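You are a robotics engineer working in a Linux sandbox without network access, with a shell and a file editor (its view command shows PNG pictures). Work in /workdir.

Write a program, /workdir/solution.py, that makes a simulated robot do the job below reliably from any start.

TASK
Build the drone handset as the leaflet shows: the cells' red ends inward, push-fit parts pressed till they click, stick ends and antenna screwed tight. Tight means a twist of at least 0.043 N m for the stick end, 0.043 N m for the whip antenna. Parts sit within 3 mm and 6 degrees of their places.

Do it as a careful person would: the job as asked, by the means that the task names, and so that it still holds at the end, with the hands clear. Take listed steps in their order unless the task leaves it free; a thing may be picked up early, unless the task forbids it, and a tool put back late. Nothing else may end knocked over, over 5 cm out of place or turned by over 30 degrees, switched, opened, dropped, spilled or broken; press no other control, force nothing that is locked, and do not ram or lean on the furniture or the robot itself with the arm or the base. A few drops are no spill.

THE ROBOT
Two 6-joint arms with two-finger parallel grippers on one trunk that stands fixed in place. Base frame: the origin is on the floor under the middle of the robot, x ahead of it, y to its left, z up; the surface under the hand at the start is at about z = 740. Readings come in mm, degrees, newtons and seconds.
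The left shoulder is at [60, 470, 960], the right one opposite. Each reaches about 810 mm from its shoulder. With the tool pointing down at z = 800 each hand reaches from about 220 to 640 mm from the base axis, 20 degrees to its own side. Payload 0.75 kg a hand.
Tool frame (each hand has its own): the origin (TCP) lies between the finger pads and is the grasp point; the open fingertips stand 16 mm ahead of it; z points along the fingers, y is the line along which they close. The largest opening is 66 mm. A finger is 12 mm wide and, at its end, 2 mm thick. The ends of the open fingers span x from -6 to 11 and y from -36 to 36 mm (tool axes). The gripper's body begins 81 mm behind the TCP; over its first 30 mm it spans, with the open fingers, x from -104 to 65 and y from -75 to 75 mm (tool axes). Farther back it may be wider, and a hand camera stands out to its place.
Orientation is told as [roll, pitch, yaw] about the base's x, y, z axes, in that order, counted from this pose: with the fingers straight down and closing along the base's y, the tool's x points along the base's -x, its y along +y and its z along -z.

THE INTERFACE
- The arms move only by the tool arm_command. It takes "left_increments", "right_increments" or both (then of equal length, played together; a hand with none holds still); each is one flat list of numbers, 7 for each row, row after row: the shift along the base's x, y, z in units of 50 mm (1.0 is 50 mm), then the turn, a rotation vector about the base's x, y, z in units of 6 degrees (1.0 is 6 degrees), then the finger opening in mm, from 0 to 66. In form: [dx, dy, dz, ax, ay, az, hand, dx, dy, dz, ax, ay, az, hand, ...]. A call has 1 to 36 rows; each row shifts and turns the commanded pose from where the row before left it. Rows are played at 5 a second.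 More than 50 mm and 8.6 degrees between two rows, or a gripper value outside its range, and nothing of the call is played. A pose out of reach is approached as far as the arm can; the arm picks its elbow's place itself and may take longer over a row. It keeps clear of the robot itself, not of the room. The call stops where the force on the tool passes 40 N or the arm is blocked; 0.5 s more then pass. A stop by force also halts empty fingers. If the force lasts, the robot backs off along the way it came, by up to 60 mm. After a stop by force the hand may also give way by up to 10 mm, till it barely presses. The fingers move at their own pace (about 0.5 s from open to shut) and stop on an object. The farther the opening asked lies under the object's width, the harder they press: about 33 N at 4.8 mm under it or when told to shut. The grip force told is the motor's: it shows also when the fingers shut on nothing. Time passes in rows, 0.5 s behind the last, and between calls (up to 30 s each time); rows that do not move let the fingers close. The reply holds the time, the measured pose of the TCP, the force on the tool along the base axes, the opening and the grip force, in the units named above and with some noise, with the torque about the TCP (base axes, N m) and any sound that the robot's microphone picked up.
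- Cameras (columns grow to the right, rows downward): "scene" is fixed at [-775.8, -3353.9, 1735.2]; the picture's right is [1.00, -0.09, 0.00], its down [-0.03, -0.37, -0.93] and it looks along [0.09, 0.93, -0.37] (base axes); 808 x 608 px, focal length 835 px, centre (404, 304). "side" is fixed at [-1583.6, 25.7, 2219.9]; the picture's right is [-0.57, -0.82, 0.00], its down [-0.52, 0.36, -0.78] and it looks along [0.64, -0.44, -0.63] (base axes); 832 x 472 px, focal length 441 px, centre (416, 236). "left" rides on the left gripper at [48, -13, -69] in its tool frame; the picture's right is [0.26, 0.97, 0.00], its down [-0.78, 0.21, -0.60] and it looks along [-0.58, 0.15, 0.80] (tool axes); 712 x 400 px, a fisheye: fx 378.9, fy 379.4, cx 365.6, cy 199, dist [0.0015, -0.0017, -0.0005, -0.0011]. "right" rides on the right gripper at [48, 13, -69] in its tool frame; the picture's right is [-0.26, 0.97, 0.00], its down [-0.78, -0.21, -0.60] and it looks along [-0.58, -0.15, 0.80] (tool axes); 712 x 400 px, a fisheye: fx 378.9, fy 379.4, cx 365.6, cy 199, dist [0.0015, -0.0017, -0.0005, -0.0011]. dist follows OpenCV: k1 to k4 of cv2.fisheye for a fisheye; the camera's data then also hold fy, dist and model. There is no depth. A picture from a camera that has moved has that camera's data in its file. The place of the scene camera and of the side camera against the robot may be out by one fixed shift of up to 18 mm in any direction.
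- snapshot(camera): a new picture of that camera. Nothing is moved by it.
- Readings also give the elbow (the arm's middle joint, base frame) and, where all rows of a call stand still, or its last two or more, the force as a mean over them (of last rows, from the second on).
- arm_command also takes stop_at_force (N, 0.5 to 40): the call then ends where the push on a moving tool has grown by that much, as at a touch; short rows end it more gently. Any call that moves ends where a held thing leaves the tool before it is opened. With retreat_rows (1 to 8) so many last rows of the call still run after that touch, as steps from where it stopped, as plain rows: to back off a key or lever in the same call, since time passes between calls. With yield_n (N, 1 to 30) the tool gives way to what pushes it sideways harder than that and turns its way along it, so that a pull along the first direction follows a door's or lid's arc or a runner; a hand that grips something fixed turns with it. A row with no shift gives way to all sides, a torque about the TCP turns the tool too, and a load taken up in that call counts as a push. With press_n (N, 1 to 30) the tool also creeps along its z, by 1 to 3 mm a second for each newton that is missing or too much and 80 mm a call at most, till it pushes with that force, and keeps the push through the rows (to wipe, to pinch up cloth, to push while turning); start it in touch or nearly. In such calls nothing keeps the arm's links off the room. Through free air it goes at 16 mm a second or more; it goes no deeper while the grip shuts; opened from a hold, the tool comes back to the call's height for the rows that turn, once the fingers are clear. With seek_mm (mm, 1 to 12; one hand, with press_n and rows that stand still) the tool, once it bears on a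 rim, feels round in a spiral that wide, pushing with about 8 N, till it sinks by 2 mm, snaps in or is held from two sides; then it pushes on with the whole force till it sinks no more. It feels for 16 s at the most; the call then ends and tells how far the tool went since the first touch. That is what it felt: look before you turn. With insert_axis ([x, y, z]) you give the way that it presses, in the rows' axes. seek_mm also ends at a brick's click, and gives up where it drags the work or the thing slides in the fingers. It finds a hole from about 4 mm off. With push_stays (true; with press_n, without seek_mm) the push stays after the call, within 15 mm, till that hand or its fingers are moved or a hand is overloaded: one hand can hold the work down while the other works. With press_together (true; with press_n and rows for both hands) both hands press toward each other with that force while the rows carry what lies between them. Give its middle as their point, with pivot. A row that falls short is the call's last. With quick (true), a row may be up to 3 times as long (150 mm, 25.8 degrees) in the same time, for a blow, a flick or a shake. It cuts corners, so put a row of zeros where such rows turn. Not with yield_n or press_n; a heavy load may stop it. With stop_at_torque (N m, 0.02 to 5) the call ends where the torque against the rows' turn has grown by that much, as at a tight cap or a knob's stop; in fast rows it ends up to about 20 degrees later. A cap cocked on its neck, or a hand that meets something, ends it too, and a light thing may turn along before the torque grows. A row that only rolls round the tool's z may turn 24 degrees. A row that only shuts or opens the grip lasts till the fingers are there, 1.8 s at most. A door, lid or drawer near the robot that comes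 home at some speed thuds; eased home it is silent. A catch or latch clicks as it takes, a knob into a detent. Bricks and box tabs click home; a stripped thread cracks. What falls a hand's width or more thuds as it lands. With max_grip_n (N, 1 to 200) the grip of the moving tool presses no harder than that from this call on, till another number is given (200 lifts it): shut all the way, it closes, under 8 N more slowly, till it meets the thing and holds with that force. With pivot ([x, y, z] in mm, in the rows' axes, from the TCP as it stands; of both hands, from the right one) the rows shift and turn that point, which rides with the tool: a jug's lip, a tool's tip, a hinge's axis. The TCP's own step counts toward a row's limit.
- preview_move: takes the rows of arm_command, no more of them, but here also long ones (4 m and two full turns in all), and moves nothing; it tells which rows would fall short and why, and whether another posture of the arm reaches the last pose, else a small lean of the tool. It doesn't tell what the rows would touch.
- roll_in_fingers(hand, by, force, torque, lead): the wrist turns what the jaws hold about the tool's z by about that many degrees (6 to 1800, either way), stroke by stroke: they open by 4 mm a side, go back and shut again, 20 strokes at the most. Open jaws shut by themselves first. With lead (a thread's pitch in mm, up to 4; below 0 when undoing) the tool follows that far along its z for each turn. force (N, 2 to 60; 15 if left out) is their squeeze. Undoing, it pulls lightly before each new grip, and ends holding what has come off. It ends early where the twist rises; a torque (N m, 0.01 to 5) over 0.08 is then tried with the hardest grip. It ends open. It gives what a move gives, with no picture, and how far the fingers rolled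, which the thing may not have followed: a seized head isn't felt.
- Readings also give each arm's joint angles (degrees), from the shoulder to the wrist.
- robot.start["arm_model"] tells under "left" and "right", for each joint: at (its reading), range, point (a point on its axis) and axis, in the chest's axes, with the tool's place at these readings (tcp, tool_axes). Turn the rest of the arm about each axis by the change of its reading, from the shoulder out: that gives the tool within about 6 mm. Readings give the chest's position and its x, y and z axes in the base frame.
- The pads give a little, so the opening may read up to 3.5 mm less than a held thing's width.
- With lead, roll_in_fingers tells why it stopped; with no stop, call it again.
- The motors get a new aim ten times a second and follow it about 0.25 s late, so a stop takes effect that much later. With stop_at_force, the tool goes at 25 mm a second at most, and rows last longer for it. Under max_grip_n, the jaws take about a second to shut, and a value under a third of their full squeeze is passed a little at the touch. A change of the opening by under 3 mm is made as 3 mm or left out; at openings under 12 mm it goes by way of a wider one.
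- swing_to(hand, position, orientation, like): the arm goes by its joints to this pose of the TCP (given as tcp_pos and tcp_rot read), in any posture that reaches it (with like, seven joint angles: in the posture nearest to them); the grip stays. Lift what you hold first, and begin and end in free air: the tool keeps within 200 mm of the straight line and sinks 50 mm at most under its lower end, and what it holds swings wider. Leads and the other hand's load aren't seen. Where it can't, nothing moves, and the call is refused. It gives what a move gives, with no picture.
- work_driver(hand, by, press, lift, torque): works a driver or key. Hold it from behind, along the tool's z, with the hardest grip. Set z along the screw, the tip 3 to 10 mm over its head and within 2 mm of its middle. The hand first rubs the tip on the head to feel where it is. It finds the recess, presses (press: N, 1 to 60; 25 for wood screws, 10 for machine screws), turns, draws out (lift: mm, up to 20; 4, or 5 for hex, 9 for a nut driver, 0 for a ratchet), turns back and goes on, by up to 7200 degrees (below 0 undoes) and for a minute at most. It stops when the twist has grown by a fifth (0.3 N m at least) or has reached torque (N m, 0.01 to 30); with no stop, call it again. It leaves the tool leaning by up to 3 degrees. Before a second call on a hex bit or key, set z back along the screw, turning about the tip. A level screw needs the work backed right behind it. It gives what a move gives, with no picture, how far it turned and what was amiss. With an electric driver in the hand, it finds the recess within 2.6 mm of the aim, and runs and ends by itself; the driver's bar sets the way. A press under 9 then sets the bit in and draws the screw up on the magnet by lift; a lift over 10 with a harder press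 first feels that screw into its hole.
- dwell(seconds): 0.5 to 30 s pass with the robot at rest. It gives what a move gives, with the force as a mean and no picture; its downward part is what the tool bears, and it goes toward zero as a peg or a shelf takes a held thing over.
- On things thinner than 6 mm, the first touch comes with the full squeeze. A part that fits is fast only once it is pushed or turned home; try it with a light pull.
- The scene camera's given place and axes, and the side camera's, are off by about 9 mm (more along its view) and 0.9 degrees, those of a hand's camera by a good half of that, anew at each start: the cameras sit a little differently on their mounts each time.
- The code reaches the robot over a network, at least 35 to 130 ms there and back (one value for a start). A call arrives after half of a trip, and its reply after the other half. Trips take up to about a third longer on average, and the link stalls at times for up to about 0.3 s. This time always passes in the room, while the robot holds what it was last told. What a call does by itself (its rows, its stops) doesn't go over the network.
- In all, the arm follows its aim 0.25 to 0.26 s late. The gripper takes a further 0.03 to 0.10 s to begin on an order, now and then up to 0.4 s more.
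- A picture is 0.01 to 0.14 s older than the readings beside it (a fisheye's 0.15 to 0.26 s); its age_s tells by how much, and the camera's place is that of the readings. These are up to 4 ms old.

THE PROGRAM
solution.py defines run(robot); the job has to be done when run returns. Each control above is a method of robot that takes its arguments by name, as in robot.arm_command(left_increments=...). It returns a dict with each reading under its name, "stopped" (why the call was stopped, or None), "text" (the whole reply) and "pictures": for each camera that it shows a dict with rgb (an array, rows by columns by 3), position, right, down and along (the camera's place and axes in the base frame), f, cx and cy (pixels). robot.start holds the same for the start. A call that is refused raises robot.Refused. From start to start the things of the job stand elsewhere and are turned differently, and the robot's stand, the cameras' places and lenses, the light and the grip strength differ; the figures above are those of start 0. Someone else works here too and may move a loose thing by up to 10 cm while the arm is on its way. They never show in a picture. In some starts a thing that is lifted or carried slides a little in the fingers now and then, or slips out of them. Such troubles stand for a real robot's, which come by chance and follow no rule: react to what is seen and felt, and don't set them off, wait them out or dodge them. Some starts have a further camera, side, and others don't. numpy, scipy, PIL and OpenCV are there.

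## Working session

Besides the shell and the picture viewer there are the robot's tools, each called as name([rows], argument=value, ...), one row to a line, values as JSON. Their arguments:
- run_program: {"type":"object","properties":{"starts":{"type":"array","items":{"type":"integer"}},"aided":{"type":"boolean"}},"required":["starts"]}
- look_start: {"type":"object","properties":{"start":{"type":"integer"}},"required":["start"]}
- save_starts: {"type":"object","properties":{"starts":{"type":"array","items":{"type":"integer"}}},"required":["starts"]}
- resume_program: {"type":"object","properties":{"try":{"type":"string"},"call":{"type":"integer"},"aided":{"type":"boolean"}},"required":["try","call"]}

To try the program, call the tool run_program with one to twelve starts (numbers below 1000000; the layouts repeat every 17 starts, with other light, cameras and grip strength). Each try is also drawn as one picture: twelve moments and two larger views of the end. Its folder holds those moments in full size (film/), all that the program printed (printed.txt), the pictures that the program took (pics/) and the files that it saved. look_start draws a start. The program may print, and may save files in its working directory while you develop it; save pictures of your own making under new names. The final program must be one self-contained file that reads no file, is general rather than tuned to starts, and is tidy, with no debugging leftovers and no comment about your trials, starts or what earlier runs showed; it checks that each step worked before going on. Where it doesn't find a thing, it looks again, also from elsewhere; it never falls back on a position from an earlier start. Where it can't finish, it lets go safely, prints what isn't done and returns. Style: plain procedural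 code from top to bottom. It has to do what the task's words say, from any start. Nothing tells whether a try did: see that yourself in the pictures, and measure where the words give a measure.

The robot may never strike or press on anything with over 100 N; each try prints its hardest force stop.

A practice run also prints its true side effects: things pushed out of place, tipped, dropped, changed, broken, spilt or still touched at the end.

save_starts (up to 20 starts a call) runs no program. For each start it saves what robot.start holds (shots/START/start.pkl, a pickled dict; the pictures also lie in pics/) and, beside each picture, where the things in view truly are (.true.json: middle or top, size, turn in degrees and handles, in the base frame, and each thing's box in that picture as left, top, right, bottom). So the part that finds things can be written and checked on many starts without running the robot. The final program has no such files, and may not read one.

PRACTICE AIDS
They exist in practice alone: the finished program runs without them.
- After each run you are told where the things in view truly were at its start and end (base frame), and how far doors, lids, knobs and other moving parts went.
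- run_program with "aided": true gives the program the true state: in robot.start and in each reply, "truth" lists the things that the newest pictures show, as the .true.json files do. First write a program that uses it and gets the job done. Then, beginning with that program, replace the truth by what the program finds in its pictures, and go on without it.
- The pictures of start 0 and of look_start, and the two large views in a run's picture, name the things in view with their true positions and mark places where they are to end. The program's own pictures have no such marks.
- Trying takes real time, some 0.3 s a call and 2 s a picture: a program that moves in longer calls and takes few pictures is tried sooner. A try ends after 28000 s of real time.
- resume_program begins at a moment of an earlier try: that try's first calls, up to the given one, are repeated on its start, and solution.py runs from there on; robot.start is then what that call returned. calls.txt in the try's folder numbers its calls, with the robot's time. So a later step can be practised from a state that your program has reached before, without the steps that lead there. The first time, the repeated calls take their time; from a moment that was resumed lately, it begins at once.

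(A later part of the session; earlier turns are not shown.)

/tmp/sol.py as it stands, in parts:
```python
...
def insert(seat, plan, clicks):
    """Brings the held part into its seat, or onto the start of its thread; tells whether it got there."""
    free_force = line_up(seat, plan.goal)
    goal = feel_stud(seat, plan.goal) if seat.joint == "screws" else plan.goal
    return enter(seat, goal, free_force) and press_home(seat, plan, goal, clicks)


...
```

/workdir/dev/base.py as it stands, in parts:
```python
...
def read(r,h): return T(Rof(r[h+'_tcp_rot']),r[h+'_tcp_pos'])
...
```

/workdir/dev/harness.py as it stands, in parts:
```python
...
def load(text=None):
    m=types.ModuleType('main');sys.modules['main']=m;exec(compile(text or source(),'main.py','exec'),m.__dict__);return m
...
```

```bash
cd /workdir && grep -h "# gripped" runs/04[0-5]_*/trace.txt | awk '{k=$NF; n[k]++; g[k]=g[k]" "$(NF-1)} END{for(k in n) print k, n[k], (k<7||k>46||k==19.9?g[k]:"")}' | sort -n; grep -h "TROUBLE" runs/04[2-5]_*/trace.txt | sed 's/^.*TROUBLE//' | sort | uniq -c | sort -rn; ./pm 046_start116 3 0.9 253 255 261 283 297 341 370 381 402 412 433 446 451 461 466
```

```text
4.4 1  5.0
6.2 16  4.7 4.7 4.6 3.5 3.1 3.1 3.2 4.9 3.1 12.9 3.1 0.0 3.3 0.0 4.8 11.3
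10.9 60  10.6 10.6 10.6 10.7 10.5 10.5 10.5 10.6 10.6 10.3 10.5 10.4 10.4 10.6 10.6 10.5 10.5 10.4 9.9 10.4 10.4 10.4 10.4 10.5 10.5 10.4 10.4 10.6 10.6 10.4 10.4 10.4 10.4 0.0 10.4 10.4 10.5 10.5 10.4 10.4 10.4 10.4 10.6 10.6 10.6 10.6 10.5 10.5 10.5 10.5 10.6 10.6 10.5 10.5 10.4 10.4 10.4 10.4 10.6 10.3
12.8 127  11.9 11.7 11.7 11.9 11.8 11.8 11.8 11.5 11.5 11.5 11.8 11.9 11.9 11.9 11.9 11.9 12.0 11.8 12.1 11.8 11.5 11.9 11.7 11.8 11.8 11.8 11.8 12.0 12.0 12.0 12.0 12.0 11.7 11.9 11.9 11.6 11.9 11.9 11.9 11.5 12.1 11.8 12.1 11.8 11.8 11.5 11.9 11.9 11.5 11.9 11.4 11.9 11.9 11.9 11.8 11.5 11.8 11.8 11.8 11.6 12.0 11.8 12.0 12.0 11.6 11.6 11.9 11.6 11.9 11.9 11.6 11.9 11.9 11.9 11.9 11.9 12.1 11.6 12.0 12.0 11.6 11.8 11.8 11.8 11.8 11.8 11.8 12.0 12.0 12.0 12.0 12.0 11.9 11.7 11.7 11.6 11.9 11.7 11.9 12.0 12.0 12.0 12.0 11.8 11.8 11.5 12.0 11.7 11.7 12.0 11.7 12.0 11.8 11.8 11.5 11.8 11.8 11.7 11.7 12.0 12.0 11.7 12.0 11.7 11.7 12.0 11.7
13.7 266  12.8 12.8 12.8 13.0 12.8 12.8 12.8 12.8 12.8 12.8 12.8 13.0 12.9 12.9 12.8 12.8 13.3 12.9 13.3 12.7 12.7 12.7 13.0 12.7 13.0 12.8 12.8 12.8 13.2 12.8 13.0 13.0 12.8 12.8 12.8 12.8 12.8 12.8 12.8 13.0 12.8 12.8 12.8 12.8 12.8 12.8 12.8 12.8 12.8 12.8 13.2 12.8 13.0 13.0 12.7 13.0 12.7 13.3 12.7 12.7 13.0 12.8 13.0 12.8 13.0 12.8 12.8 12.9 12.9 12.9 12.9 12.9 12.9 12.9 12.9 12.9 12.9 13.2 12.9 12.9 12.9 13.2 12.9 12.9 12.9 12.9 13.0 12.7 13.0 12.7 12.7 12.7 12.7 13.0 13.0 12.8 12.8 13.0 13.0 12.8 13.0 12.7 13.0 13.3 12.7 12.7 13.0 12.7 13.0 12.8 12.8 12.8 12.8 12.8 13.0 12.8 13.0 12.8 12.8 12.8 13.0 12.8 12.8 12.8 12.8 12.8 12.9 12.9 12.9 12.9 12.9 12.9 12.9 0.0 12.9 12.9 12.9 12.9 12.9 13.2 12.8 13.4 12.8 12.8 13.2 12.8 12.8 12.8 13.3 12.9 12.9 12.9 12.9 12.9 12.9 12.9 13.0 12.7 13.0 13.2 13.0 13.0 12.7 12.7 12.7 12.8 13.0 13.1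 13.0 17.8 13.0 12.8 12.8 12.8 12.9 12.9 12.7 12.7 12.7 12.7 12.7 12.7 12.7 12.9 12.8 12.8 12.8 12.8 12.8 13.1 12.8 12.8 12.8 12.9 12.9 12.9 12.9 13.1 13.1 12.9 12.9 12.9 12.8 13.3 13.3 12.8 12.9 12.9 12.8 12.9 12.9 12.8 12.8 12.8 12.8 12.8 12.8 12.8 12.8 12.8 12.8 13.0 12.8 12.8 13.0 13.0 13.2 13.0 12.7 12.7 13.0 13.0 13.2 12.7 12.9 12.9 12.9 12.9 13.2 12.9 12.9 12.9 12.9 12.9 12.9 12.9 12.9 13.0 12.7 13.0 12.7 12.7 12.7 12.7 13.0 12.7 13.0 12.9 13.1 12.9 12.9 13.1 12.9 12.9 12.9 12.9
14.4 31  15.1 15.2 15.2 15.2 15.3 15.3 15.3 15.3 15.3 15.3 15.2 15.1 15.2 15.3 15.1 15.2 15.1 15.2 15.2 15.2 15.2 15.1 15.0 15.2 15.2 15.1 15.1 15.0 15.1 15.1 15.2
17 48  16.1 16.1 15.5 15.5 15.8 15.8 16.0 16.0 15.6 15.6 15.9 15.7 15.8 15.8 15.8 15.8 15.7 15.5 15.8 15.4 15.9 15.9 16.0 15.8 15.9 15.7 15.8 15.8 16.0 16.0 16.0 16.0 15.9 15.4 16.0 16.0 15.5 16.0 16.1 15.8 15.9 15.6 15.4 15.4 15.6 15.9 15.0 15.4
17.0 98  15.8 15.6 15.8 15.8 15.8 15.8 15.8 15.0 15.8 15.8 15.8 15.8 15.8 15.0 15.4 15.4 15.8 15.0 15.4 14.8 14.8 14.8 15.4 15.0 11.7 15.8 15.8 15.8 15.8 15.8 15.8 15.8 15.8 15.8 15.8 15.8 15.8 15.6 15.6 15.8 14.9 14.9 15.3 14.9 15.5 14.9 14.9 15.3 14.9 15.5 14.9 11.5 15.5 15.8 15.8 15.8 15.8 16.0 16.0 15.9 15.4 15.9 15.8 15.8 15.5 15.8 15.8 15.8 15.8 15.6 11.7 15.9 15.9 15.8 15.6 15.4 15.7 15.8 15.8 14.8 15.8 12.0 15.0 16.0 15.9 15.9 15.6 15.6 14.7 15.8 11.5 15.8 12.0 15.9 16.0 16.0 16.1 15.6
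17.6 108  16.5 16.5 16.5 16.6 16.6 16.6 16.6 16.7 16.7 16.7 16.5 16.5 16.5 16.6 16.6 16.6 16.8 16.8 16.8 16.8 16.8 16.5 16.7 16.7 16.4 16.4 16.6 16.6 16.6 16.6 16.7 16.7 16.7 16.8 16.8 16.8 16.7 16.7 16.2 16.5 16.6 16.6 16.6 16.6 16.7 16.7 16.7 16.6 16.6 16.6 16.6 16.5 16.5 16.5 16.5 16.6 16.6 16.6 16.6 16.6 16.6 16.6 16.6 16.6 16.7 16.7 16.7 16.5 16.5 16.5 16.5 16.6 16.7 16.6 16.6 16.5 16.5 16.5 16.6 16.6 16.6 16.6 16.8 16.8 16.7 16.7 16.7 16.7 16.6 16.8 16.6 16.6 16.3 16.6 16.3 16.6 16.5 16.5 16.5 16.5 16.5 16.5 16.4 16.6 16.6 16.4 16.6 16.6
17.93 10  12.8 13.0 12.9 12.9 13.0 12.9 12.9 13.2 13.5 12.9
19.9 4  19.3 19.2 19.3 19.3
21.35 1  15.5
21.97 2  16.8 16.8
22.6 56  21.1 21.1 21.3 21.1 21.1 21.1 21.1 21.1 21.2 21.2 21.2 21.2 21.1 21.2 21.2 21.2 21.2 21.2 21.3 21.3 21.3 21.3 21.3 21.1 21.2 21.1 21.2 21.3 21.1 21.5 21.2 21.3 21.3 21.3 21.3 21.2 21.2 21.3 21.3 21.1 21.1 21.4 21.2 21.2 21.2 21.2 21.2 21.1 21.1 21.3 21.3 21.3 21.3 21.3 21.2 21.2
22.86 1  11.8
23.9 3  13.2 13.0 12.8
24 13  25.1 25.1 25.2 25.2 25.2 25.2 25.2 25.1 25.1 25.1 25.1 25.2 25.2
24.0 5  22.9 0.0 22.8 22.8 23.0
24.35 1  19.3
26 31  24.2 24.3 24.5 24.2 24.4 24.4 24.2 24.3 24.3 24.3 24.6 24.5 24.2 24.5 24.2 24.4 24.4 24.3 24.6 24.5 24.3 24.3 24.4 24.5 24.4 24.2 24.3 24.4 24.4 24.4 24.4
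26.0 25  24.2 24.4 24.5 24.4 24.4 24.5 24.3 24.3 24.3 24.7 24.2 24.3 24.4 24.4 24.3 24.3 24.5 24.5 24.6 24.4 24.4 24.5 24.3 24.4 24.2
26.1 26  24.9 24.8 24.8 24.8 29.2 24.8 24.8 25.0 37.1 7.0 0.0 0.0 0.0 40.6 0.0 0.0 24.7 24.9 24.8 24.7 24.9 24.8 24.7 24.9 24.7 24.8
27.15 3  21.7 21.4 21.3
28 32  26.8 26.8 26.7 26.8 26.9 26.8 26.7 26.8 27.0 27.0 27.0 26.7 26.8 26.7 26.8 26.8 26.8 26.6 26.8 27.0 26.7 26.8 26.8 26.9 26.9 26.9 26.9 26.9 26.7 26.9 26.8 26.9
28.0 10  26.7 26.8 26.9 26.7 0.0 0.0 0.0 26.7 26.9 26.9
28.41 1  16.4
29.83 3  11.7 0.0 21.4
30.77 2  37.1 39.0
31.04 2  13.3 13.6
32.74 2  0.0 26.8
34.18 2  28.8 29.0
38 26  36.8 36.9 36.7 36.8 36.8 36.9 36.7 36.7 36.8 36.9 36.7 36.7 36.9 36.7 36.6 36.8 36.7 36.7 36.8 36.8 36.7 36.8 36.7 36.7 36.9 36.8
38.0 16  36.8 36.9 36.7 36.9 36.7 36.9 36.7 36.9 36.7 36.7 36.6 36.7 36.8 36.8 36.9 36.7
43.9 38  42.7 42.8 42.8 42.7 42.7 42.6 42.8 42.8 42.7 42.8 42.6 43.5 43.2 42.6 42.6 42.6 42.6 42.7 42.7 42.8 42.7 42.7 42.5 42.8 42.6 42.7 42.7 42.8 42.6 42.8 42.7 42.7 42.6 42.7 42.6 42.6 42.6 42.8
44.9 1  0.0
45.8 72  44.9 44.9 44.9 44.9 44.9 45.0 45.0 44.9 44.9 44.9 44.7 44.8 44.8 44.8 44.8 45.0 45.0 45.0 45.0 45.0 44.8 44.8 45.0 44.8 44.8 45.0 45.0 45.0 44.8 44.8 44.8 44.8 45.0 45.0 45.0 44.8 44.8 44.9 44.9 44.8 44.8 44.8 44.8 44.8 44.8 44.8 44.8 44.8 44.8 44.8 44.8 44.8 44.8 44.8 44.9 44.9 44.9 44.9 44.9 44.7 44.7 44.9 44.9 44.7 44.7 44.8 44.8 44.7 44.7 44.7 44.9 44.9
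47.5 7  46.0 46.0 46.0 45.9 46.1 46.0 46.0
50.28 1  33.1
     81  there is no way to grip the stick end
     20  the radio module is not where it was
     17  the display is not where it was
     13  the switch is not where it was
     10  the fingers did not close on the display
     10  a part slipped out of the fingers
      6  the stick end did not go into its place
      6  the fingers did not close on the switch
      6  the fingers did not close on the radio module
      4  the display was not seen twice in the same place
      4  the antenna is not where it was
      3  the arm was stopped
      3  the antenna did not go into its place
      2  there is no room for the main board
      2  the stick end was not seen twice in the same place
      2  the radio module was not seen twice in the same place
      2  the front shell did not go into its place
      2  the fingers did not get round the display
      2  the cell is not where it was
      2  the arm was stopped on its way
      1  there is no way to grip the radio module
      1  the stick end is not where it was
      1  the speaker did not go into its place
      1  the radio module did not go into its place
      1  the gimbal is not where it was
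      1  the fingers did not get round the switch
      1  the fingers did not get round the stick end
      1  the fingers did not get round the speaker
      1  the fingers did not get round the main board
      1  the fingers did not get round the cell
      1  the fingers did not close on the antenna
      1  the fan did not go into its place
```

View /tmp/m.jpg

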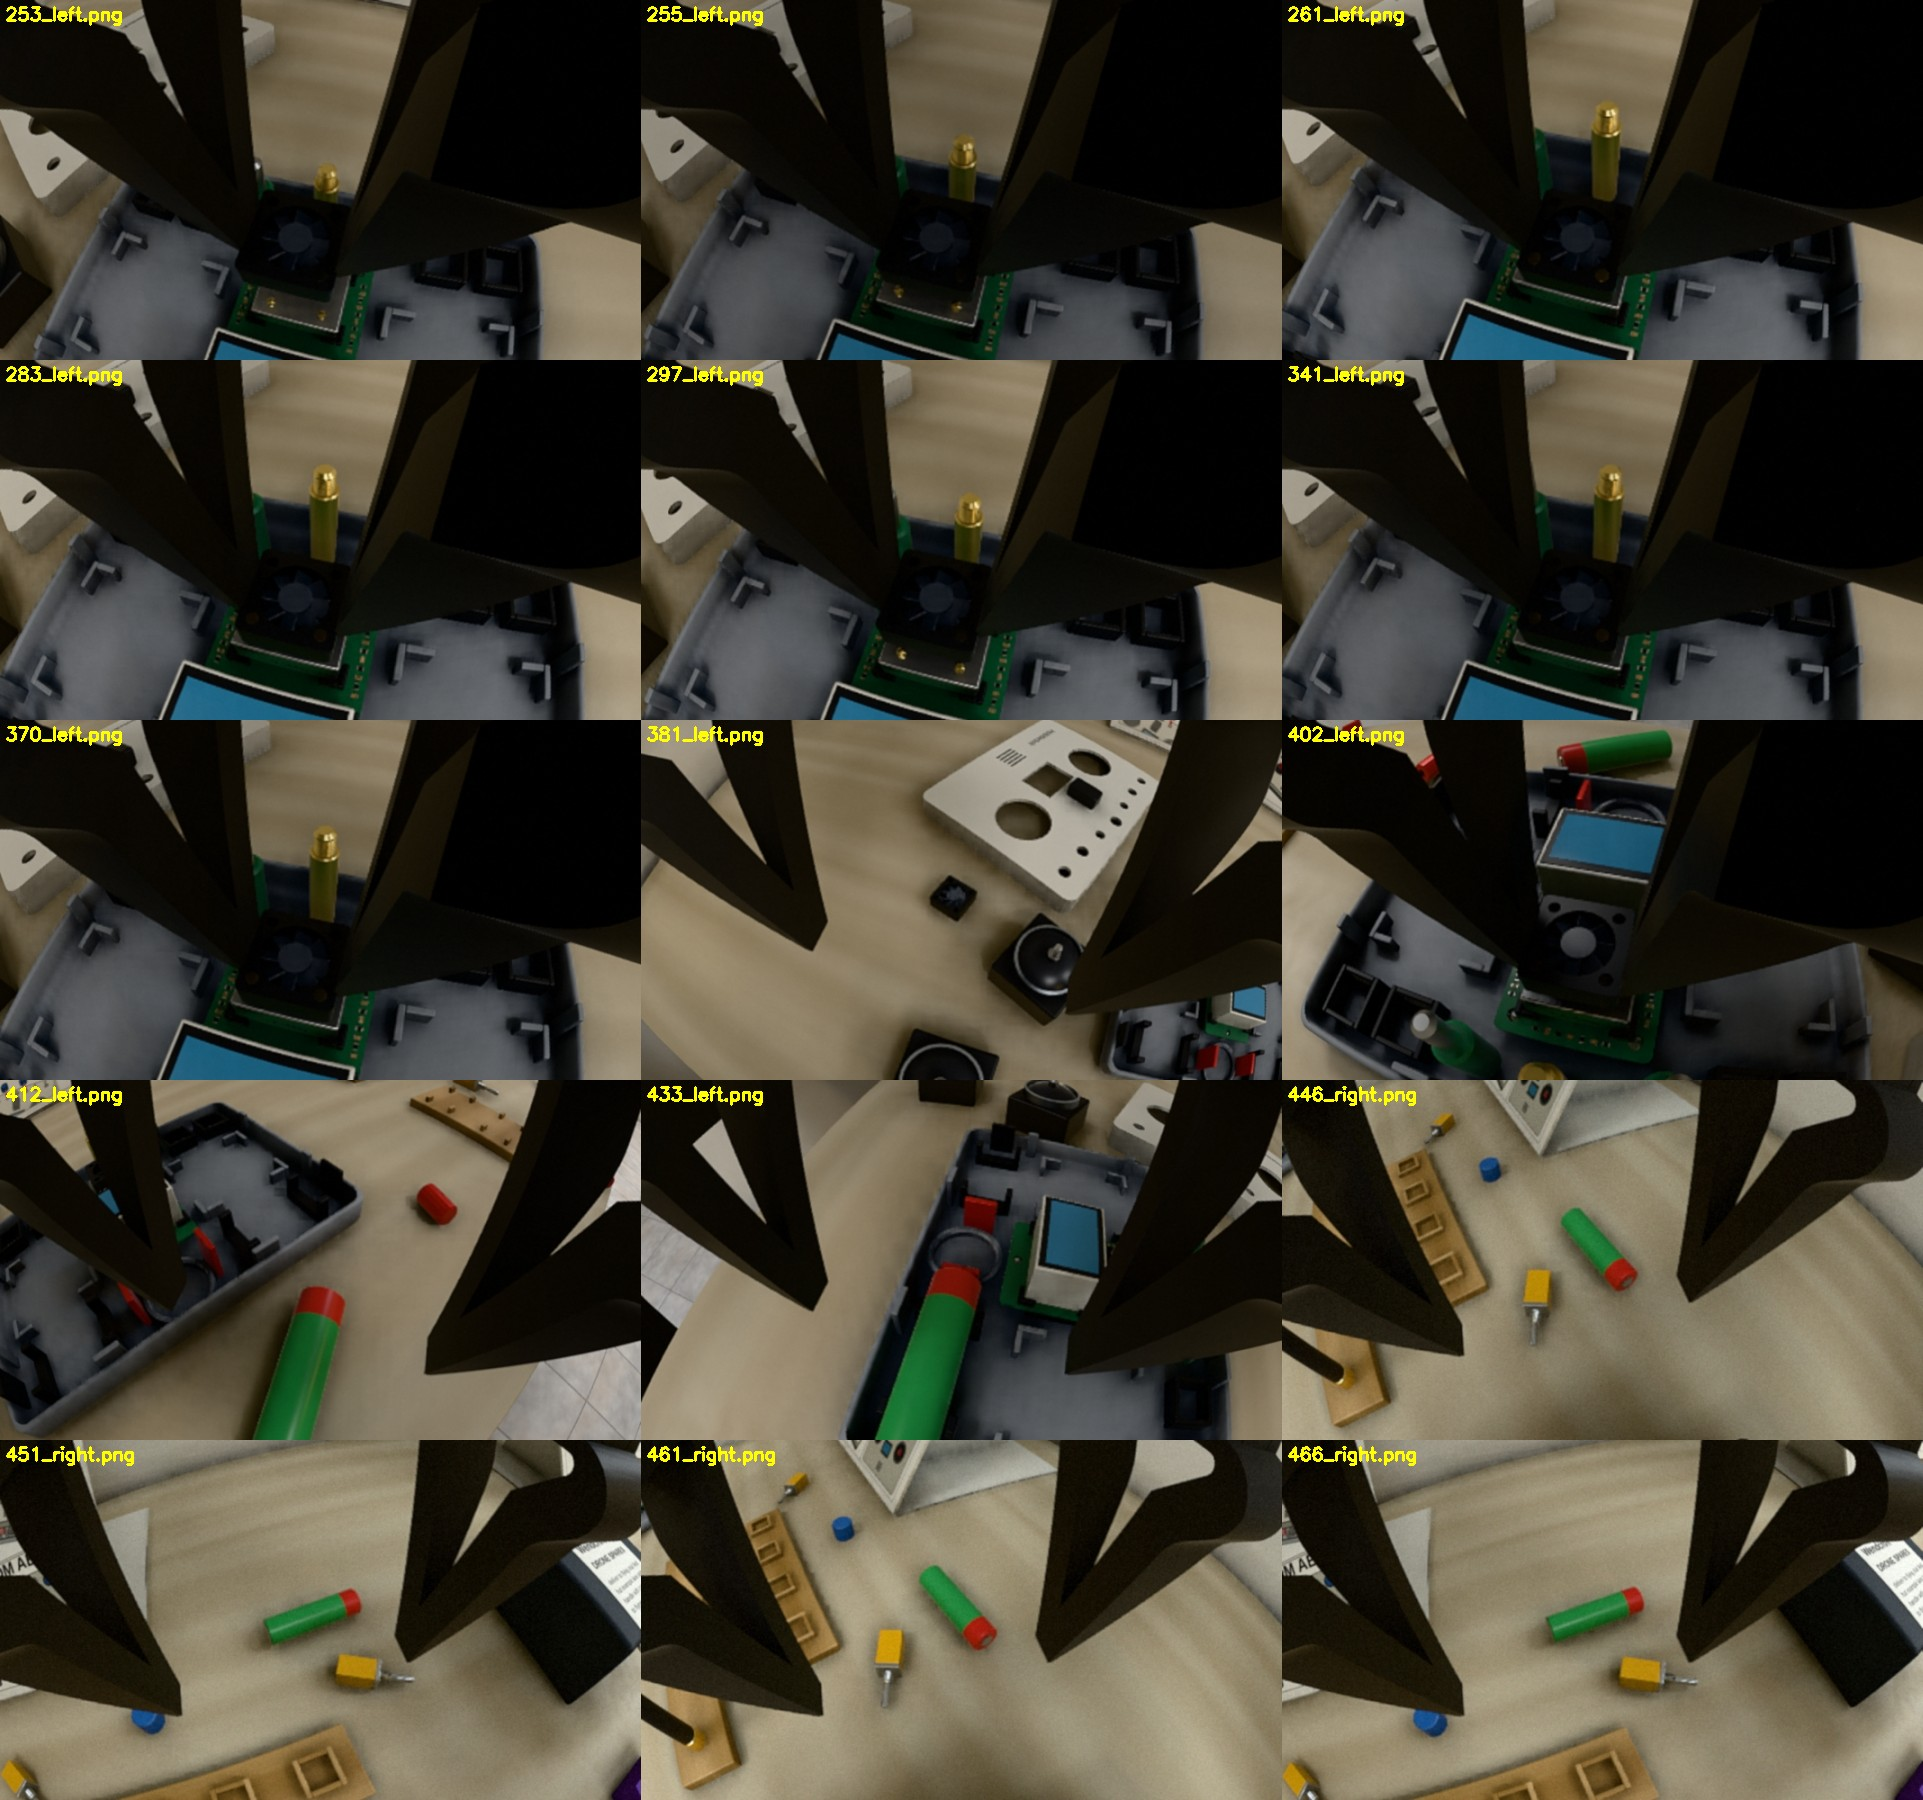

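```bash
cd /workdir && cat dev/track.py; ls runs/045_start17/views | wc -l; cat > /tmp/moves.py <<'E'
import sys;sys.path.insert(0,'/workdir/dev')
from harness import *
m=load()
for r in sorted(glob.glob('/workdir/runs/04[45]_*')):
    fs=sorted(glob.glob(r+'/views/*.pkl'))
    tr=open(r+'/trace.txt').read()
    out=[]
    for mm in re.finditer(r'\[(\d+)\] # TROUBLE the (.*) is not where it was',tr): out.append((int(mm[1]),mm[2]))
    print(os.path.basename(r),len(fs),out[:6])
E
python3 /tmp/moves.py
```

```text
import sys,glob,pickle,numpy as np
run,name=sys.argv[1:3];last=None;ln=0
for f in sorted(glob.glob(f'runs/{run}/views/*.pkl')):
    T=pickle.load(open(f,'rb'))['truth'] or []
    cur=sorted((tuple(int(v) for v in t['centre']),int(t['tilt'])) for t in T if t['name'].endswith(name) and 'centre' in t)
    if cur:
        if len(sys.argv)>3:
            c=np.array(eval(sys.argv[3]));cur=[q for q in cur if np.linalg.norm(np.array(q[0][:2])-c)<70]
            if not cur: continue
        if cur!=last: print(ln,'->',f[-8:-4],cur)
        last=cur;ln=f[-8:-4]
207
044_start10 185 [(1070, 'antenna')]
044_start11 556 []
044_start14 204 []
044_start15 325 [(160, 'display'), (605, 'switch'), (1365, 'antenna')]
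044_start16 196 []
044_start6 142 []
044_start8 190 []
044_start9 197 []
045_start17 207 []
045_start18 238 []
045_start19 194 [(608, 'gimbal')]
045_start20 199 [(207, 'radio module')]
045_start21 198 []
045_start22 237 []
045_start23 185 []
045_start28 188 [(846, 'stick end')]
045_start29 257 [(557, 'switch')]
045_start30 192 [(173, 'radio module'), (435, 'switch')]
```

```bash
cd /workdir && for x in "045_start19 gimbal" "045_start20 module" "045_start30 module" "044_start10 antenna" "045_start29 switch" ; do echo "== $x"; python3 dev/track.py $x | cut -c1-150 | head -14; done; grep -c "" runs/045_start19/trace.txt; grep "CHECKPOINT \(cal\|stock\|shell\)" runs/045_start{19,20,30}/trace.txt
```

```text
== 045_start19 gimbal
0 -> 0004 [((346, 317, 763), 0), ((356, 218, 763), 0)]
0072 -> 0074 [((346, 317, 763), 0), ((419, 208, 763), 0)]
0128 -> 0137 [((346, 317, 763), 0), ((384, 255, 763), 0)]
0380 -> 0387 [((346, 317, 763), 0), ((382, 254, 763), 0)]
0586 -> 0592 [((347, 317, 794), 0), ((382, 254, 763), 0)]
0592 -> 0594 [((382, 254, 763), 0), ((479, 263, 824), 1)]
0594 -> 0596 [((382, 254, 763), 0), ((481, 263, 782), 0)]
0596 -> 0606 [((382, 254, 763), 0), ((482, 263, 769), 0)]
0622 -> 0628 [((382, 254, 792), 0), ((482, 263, 769), 0)]
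0628 -> 0630 [((476, 374, 821), 1), ((482, 263, 769), 0)]
0630 -> 0632 [((479, 373, 780), 0), ((482, 263, 769), 0)]
0632 -> 0643 [((481, 374, 769), 0), ((482, 263, 769), 0)]
0798 -> 0930 [((482, 263, 769), 0), ((482, 373, 769), 0)]
0980 -> 1112 [((481, 373, 769), 0), ((482, 263, 769), 0)]
== 045_start20 module
0 -> 0004 [((561, 141, 747), 0)]
0192 -> 0207 [((562, 217, 747), 0)]
0221 -> 0228 [((564, 214, 777), 0)]
0228 -> 0230 [((465, 245, 797), 0)]
0230 -> 0232 [((464, 245, 772), 0)]
0232 -> 0244 [((464, 246, 761), 0)]
0346 -> 0358 [((462, 248, 761), 0)]
0370 -> 0378 [((462, 247, 761), 0)]
0621 -> 0630 [((462, 246, 761), 0)]
0632 -> 0990 [((466, 243, 761), 0)]
== 045_start30 module
0 -> 0010 [((364, -182, 747), 0)]
0133 -> 0173 [((389, -130, 747), 0)]
0188 -> 0194 [((384, -131, 773), 1)]
0194 -> 0202 [((509, 359, 747), 0)]
0202 -> 0207 [((511, 360, 776), 0)]
0207 -> 0209 [((484, 219, 800), 0)]
0209 -> 0211 [((486, 219, 771), 1)]
0211 -> 0224 [((487, 219, 761), 0)]
0454 -> 0468 [((489, 218, 761), 0)]
0598 -> 0611 [((489, 219, 761), 0)]
0630 -> 0638 [((489, 218, 761), 0)]
== 044_start10 antenna
0 -> 0023 [((550, -257, 786), 0)]
0248 -> 0255 [((549, -257, 786), 0)]
0450 -> 0489 [((510, -236, 753), 101)]
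1076 -> 1087 [((512, -234, 783), 98)]
1087 -> 1096 [((332, 77, 776), 0)]
1096 -> 1103 [((332, 78, 806), 0)]
== 045_start29 switch
0 -> 0004 [((308, 37, 747), 90), ((595, 217, 747), 90), ((614, 136, 747), 90)]
0004 -> 0006 [((308, 37, 747), 90), ((595, 217, 747), 90), ((633, -125, 747), 90)]
0010 -> 0013 [((308, 37, 747), 90), ((595, 217, 747), 90), ((614, 136, 747), 90)]
0013 -> 0015 [((308, 37, 747), 90), ((595, 217, 747), 90), ((614, 136, 747), 90), ((633, -125, 747), 90)]
0015 -> 0017 [((308, 37, 747), 90), ((595, 217, 747), 90), ((614, 136, 747), 90)]
0025 -> 0027 [((308, 37, 747), 90), ((595, 217, 747), 90), ((633, -125, 747), 90)]
0029 -> 0031 [((308, 37, 747), 90), ((595, 217, 747), 90), ((614, 136, 747), 90)]
0031 -> 0033 [((308, 37, 747), 90), ((595, 217, 747), 90), ((633, -125, 747), 90)]
0033 -> 0035 [((308, 37, 747), 90), ((595, 217, 747), 90), ((614, 136, 747), 90), ((633, -125, 747), 90)]
0035 -> 0038 [((308, 37, 747), 90), ((614, 136, 747), 90), ((633, -125, 747), 90)]
0038 -> 0040 [((308, 37, 747), 90), ((595, 217, 747), 90), ((614, 136, 747), 90), ((633, -125, 747), 90)]
0054 -> 0056 [((308, 37, 747), 90), ((614, 136, 747), 90), ((633, -125, 747), 90)]
0060 -> 0062 [((308, 37, 747), 90), ((595, 217, 747), 90), ((614, 136, 747), 90), ((633, -125, 747), 90)]
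0066 -> 0068 [((308, 37, 747), 90), ((614, 136, 747), 90), ((633, -125, 747), 90)]
1703
runs/045_start19/trace.txt:[93] CHECKPOINT cal
runs/045_start19/trace.txt:[93] CHECKPOINT stock
runs/045_start19/trace.txt:[137] CHECKPOINT shell
runs/045_start20/trace.txt:[101] CHECKPOINT cal
runs/045_start20/trace.txt:[101] CHECKPOINT stock
runs/045_start20/trace.txt:[143] CHECKPOINT shell
runs/045_start30/trace.txt:[97] CHECKPOINT cal
runs/045_start30/trace.txt:[97] CHECKPOINT stock
runs/045_start30/trace.txt:[100] CHECKPOINT shell
```

```bash
cd /workdir && ./pm 046_start114 3 0.9 809 819 826 830 834 860 862 892 895 932 938 944; cp /tmp/m.jpg /tmp/m2.jpg; ./pm 046_start112 3 0.9 720 730 732 734 741 745 747 749 752; grep -h "# stray" runs/04[2-5]_*/trace.txt | sed -e 's/np.float64//g' | awk '{print}' | cut -c1-200 | sed -e 's/\[\([0-9]*\)\] # stray//' -e 's/), (.*)\]/)/' | sort | awk 'NR%2' | head -70
```

```text
 antenna [(0.59, -0.09) [415.2 326.7 770.3] [-0. -0.  1.] True TRUE 416 326 740 12 0
 antenna [(0.6, -0.09) [415.  326.6 770.3] [ 0. -0.  1.] True TRUE 416 326 740 12 0
 antenna [(0.61, 0.56) [373.2  82.2 750.4] [ 1.  -0.   0.1] False TRUE 
 antenna [(0.67, -0.16) [316.4  29.5 770.3] [ 0. -0.  1.] True TRUE 316 29 740 -119 0
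 cell [(0.48, 0.92) [382.4 102.9 759.4] [ 0. -0.  1.] False TRUE 383 104 751 90 3
 cell [(0.56, 0.89) [391.9 174.9 759.8] [0. 0. 1.] False TRUE 392 176 751 90 0
 cell [(0.65, 0.82) [486.8   1.3 749.2] [-0. -0.  1.] True TRUE 485 3 739 -161 100
 cell [(0.76, 0.69) [409.  118.3 748.7] [-0.  0.  1.] True TRUE 409 120 737 75 58
 cell [(0.8, 0.49) [409.2  77.6 747.7] [0. 0. 1.] True TRUE 411 77 739 -116 7
 cell [(0.84, 0.84) [408.6  77.4 747.7] [0. 0. 1.] True TRUE 411 77 739 -116 7
 display [(0.39, 0.37) [366.8 414.9 757.6] [-1.  -0.2  0.2] False TRUE 370 415 740 -75 180
 display [(0.45, 0.57) [420.5 269.1 750. ] [-0.8  0.2 -0.6] False TRUE 415 279 746 114 156
 display [(0.49, 0.4) [364.  421.  754.1] [-0.8  0.5 -0.4] False TRUE 363 423 740 -73 180
 display [(0.5, 0.37) [371.8 420.8 747.1] [-0.9  0.  -0.4] False TRUE 370 415 740 -75 180
 display [(0.53, 0.36) [379.  442.7 749. ] [-0.9  0.  -0.4] False TRUE 378 438 740 -85 180
 display [(0.53, 0.4) [395.1 402.8 759.5] [-0.9 -0.3 -0.3] False TRUE 397 403 740 -107 180
 display [(0.54, 0.39) [386.5 395.8 753.6] [-0.9 -0.  -0.4] False TRUE 387 402 740 -106 180
 display [(0.56, 0.39) [400.7 399.7 759.1] [-0.9 -0.2  0.4] False TRUE 397 403 740 -106 180
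 display [(0.56, 0.43) [362.6 403.8 753.3] [-0.9  0.4 -0.3] False TRUE 364 405 740 -89 180
 display [(0.57, 0.37) [386.8 395.6 752.3] [-0.9 -0.  -0.4] False TRUE 387 402 740 -106 180
 display [(0.58, 0.36) [370.4 397.4 757.6] [-0.9  0.  -0.4] False TRUE 372 396 740 -90 180
 display [(0.58, 0.39) [401.4 400.4 755.3] [-0.8 -0.3  0.5] False TRUE 397 403 740 -107 180
 display [(0.59, 0.36) [374.2 392.9 758.9] [-0.8 -0.5  0.5] False TRUE 372 396 740 -90 180
 display [(0.59, 0.42) [400.9 400.2 759.2] [-0.9  0.1  0.5] False TRUE 397 403 740 -106 180
 display [(0.6, 0.4) [399.8 399.5 760.1] [-0.9 -0.3  0.4] False TRUE 397 403 740 -106 180
 display [(0.6, 0.41) [399.7 397.7 759.9] [-0.9 -0.1  0.5] False TRUE 397 403 740 -106 180
 display [(0.6, 0.42) [400.4 400.1 760.1] [-0.9  0.1  0.5] False TRUE 397 403 740 -106 180
 display [(0.61, 0.39) [399.7 399.2 760.1] [-0.9 -0.3  0.4] False TRUE 397 403 740 -106 180
 display [(0.65, 0.35) [414.5 480.2 759.6] [-1.  0.  0.] True TRUE 417 481 740 -92 90
 display [(0.69, 0.46) [377.9 521.7 752.6] [-0. -0.  1.] True TRUE 380 522 740 -96 0
 display [(0.79, 0.54) [414.1 277.3 759.8] [ 0.   0.4 -0.9] False TRUE 415 279 746 114 156
 front shell [(0.85, 0.41) [427.  274.8 765.3] [ 0. -0.  1.] True TRUE 
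 gimbal [(0.75, 0.49) [382.5 252.5 756.1] [0. 0. 1.] True TRUE 382 254 740 91 0
 main board [(0.58, 0.45) [473.6 223.6 766.3] [0.  0.3 0.9] False TRUE 474 224 746 -87 19
 main board [(0.63, 0.29) [474.4 225.5 773.2] [-0.3  0.4  0.9] False TRUE 475 226 745 -91 28
 radio module [(0.07, 0.56) [461.3 250.3 761.1] [-0.2 -0.2  1. ] False TRUE 339 78 740 76 90
 radio module [(0.07, 0.62) [437.2 262.6 761.1] [-0.2 -0.   1. ] False TRUE 339 78 740 76 90
 radio module [(0.08, 0.57) [440.7 262.9 760.1] [-0.2 -0.   1. ] False TRUE 339 78 740 76 90
 radio module [(0.09, 0.4) [447.7 251.8 767.8] [-0.1  0.2  1. ] False TRUE 339 78 740 76 90
 radio module [(0.09, 0.55) [436.5 257.8 769.7] [-0.2  0.3  0.9] False TRUE 339 78 740 76 90
 radio module [(0.09, 0.58) [439.4 254.5 763.1] [-0.1  0.2  1. ] False TRUE 339 78 740 76 90
 radio module [(0.09, 0.59) [433.9 262.  767.4] [-0.1  0.2  1. ] False TRUE 339 78 740 76 90
 radio module [(0.09, 0.61) [437.8 254.4 762.7] [-0.   0.3  0.9] False TRUE 339 78 740 76 90
 radio module [(0.1, 0.53) [443.4 259.1 757.8] [-0.1  0.3  1. ] False TRUE 339 78 740 76 90
 radio module [(0.1, 0.55) [458.  247.  765.8] [-0.2  0.1  1. ] False TRUE 
 radio module [(0.1, 0.56) [435.  255.7 770.1] [-0.2  0.2  1. ] False TRUE 339 78 740 76 90
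 radio module [(0.1, 0.56) [440.  260.9 758.6] [-0.   0.4  0.9] False TRUE 339 78 740 76 90
 radio module [(0.11, 0.53) [445.9 255.4 753.3] [-0. -0.  1.] False TRUE 339 78 740 76 90
 radio module [(0.13, 0.52) [442.5 257.5 758. ] [-0.   0.4  0.9] False TRUE 339 78 740 76 90
 radio module [(0.18, 0.05) [335.7  76.3 773.9] [-0.3  0.9 -0.3] False TRUE 339 78 740 76 90
 radio module [(0.25, 0.16) [457.2 246.7 754.7] [-0.2  0.  -1. ] False TRUE 339 78 740 76 90
 radio module [(0.58, 0.58) [ 389.  -129.3  745.8] [-0.  0.  1.] True TRUE 389 -130 740 -81 0
 radio module [(0.61, 0.0) [426.7 223.  762.5] [0.  0.1 1. ] False TRUE 339 78 740 76 90
 radio module [(0.66, 0.52) [315.4 234.1 745.3] [ 0. -0.  1.] True TRUE 316 235 740 43 0
 speaker [(0.75, 0.45) [314.2 329.9 746.4] [-0. -0.  1.] True TRUE 315 331 740 -16 0
 stick end [(0.63, 0.67) [356.1 -88.7 746.3] [1. 0. 0.] True TRUE 357 -89 737 -111 90
 stick end [(0.67, 0.74) [376.7 118.3 745.5] [ 1. -0. -0.] True TRUE 378 118 738 -38 87
 stick end [(0.71, 0.45) [414.9 280.4 749.7] [-0. -0.  1.] True TRUE 415 281 740 -134 180
 stick end [(0.72, 0.45) [335.7 186.1 749.2] [-0. -0.  1.] True TRUE 336 186 740 -34 180
 stick end [(0.72, 0.47) [415.1 280.3 749.7] [-0. -0.  1.] True TRUE 415 281 740 -134 180
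 stick end [(0.74, 0.42) [352.8  87.7 749.2] [-0. -0.  1.] True TRUE 354 88 740 -8 180
 stick end [(0.74, 0.47) [408.8 359.2 750.6] [-0.  0.  1.] True TRUE 409 360 740 -90 180
 stick end [(0.75, 0.45) [379.  182.9 750.6] [-0.  0.  1.] True TRUE 378 184 740 -89 180
 stick end [(0.75, 0.47) [378.7 182.9 750.6] [-0.  0.  1.] True TRUE 378 184 740 -89 180
 stick end [(0.75, 0.49) [313.5  69.9 749. ] [-0. -0.  1.] True TRUE 315 70 740 167 180
 stick end [(0.75, 0.49) [414.8 280.2 749.7] [-0. -0.  1.] True TRUE 415 281 740 -134 180
 stick end [(0.76, 0.44) [332.5 135.9 749.2] [-0.  0.  1.] True TRUE 334 136 740 -69 180
 stick end [(0.76, 0.45) [378.8 182.9 750.6] [-0.  0.  1.] True TRUE 378 184 740 -89 180
 stick end [(0.76, 0.46) [313.6  69.9 749. ] [-0. -0.  1.] True TRUE 315 70 740 167 180
 stick end [(0.76, 0.47) [313.4  69.9 749. ] [-0. -0.  1.] True TRUE 315 70 740 167 180
```

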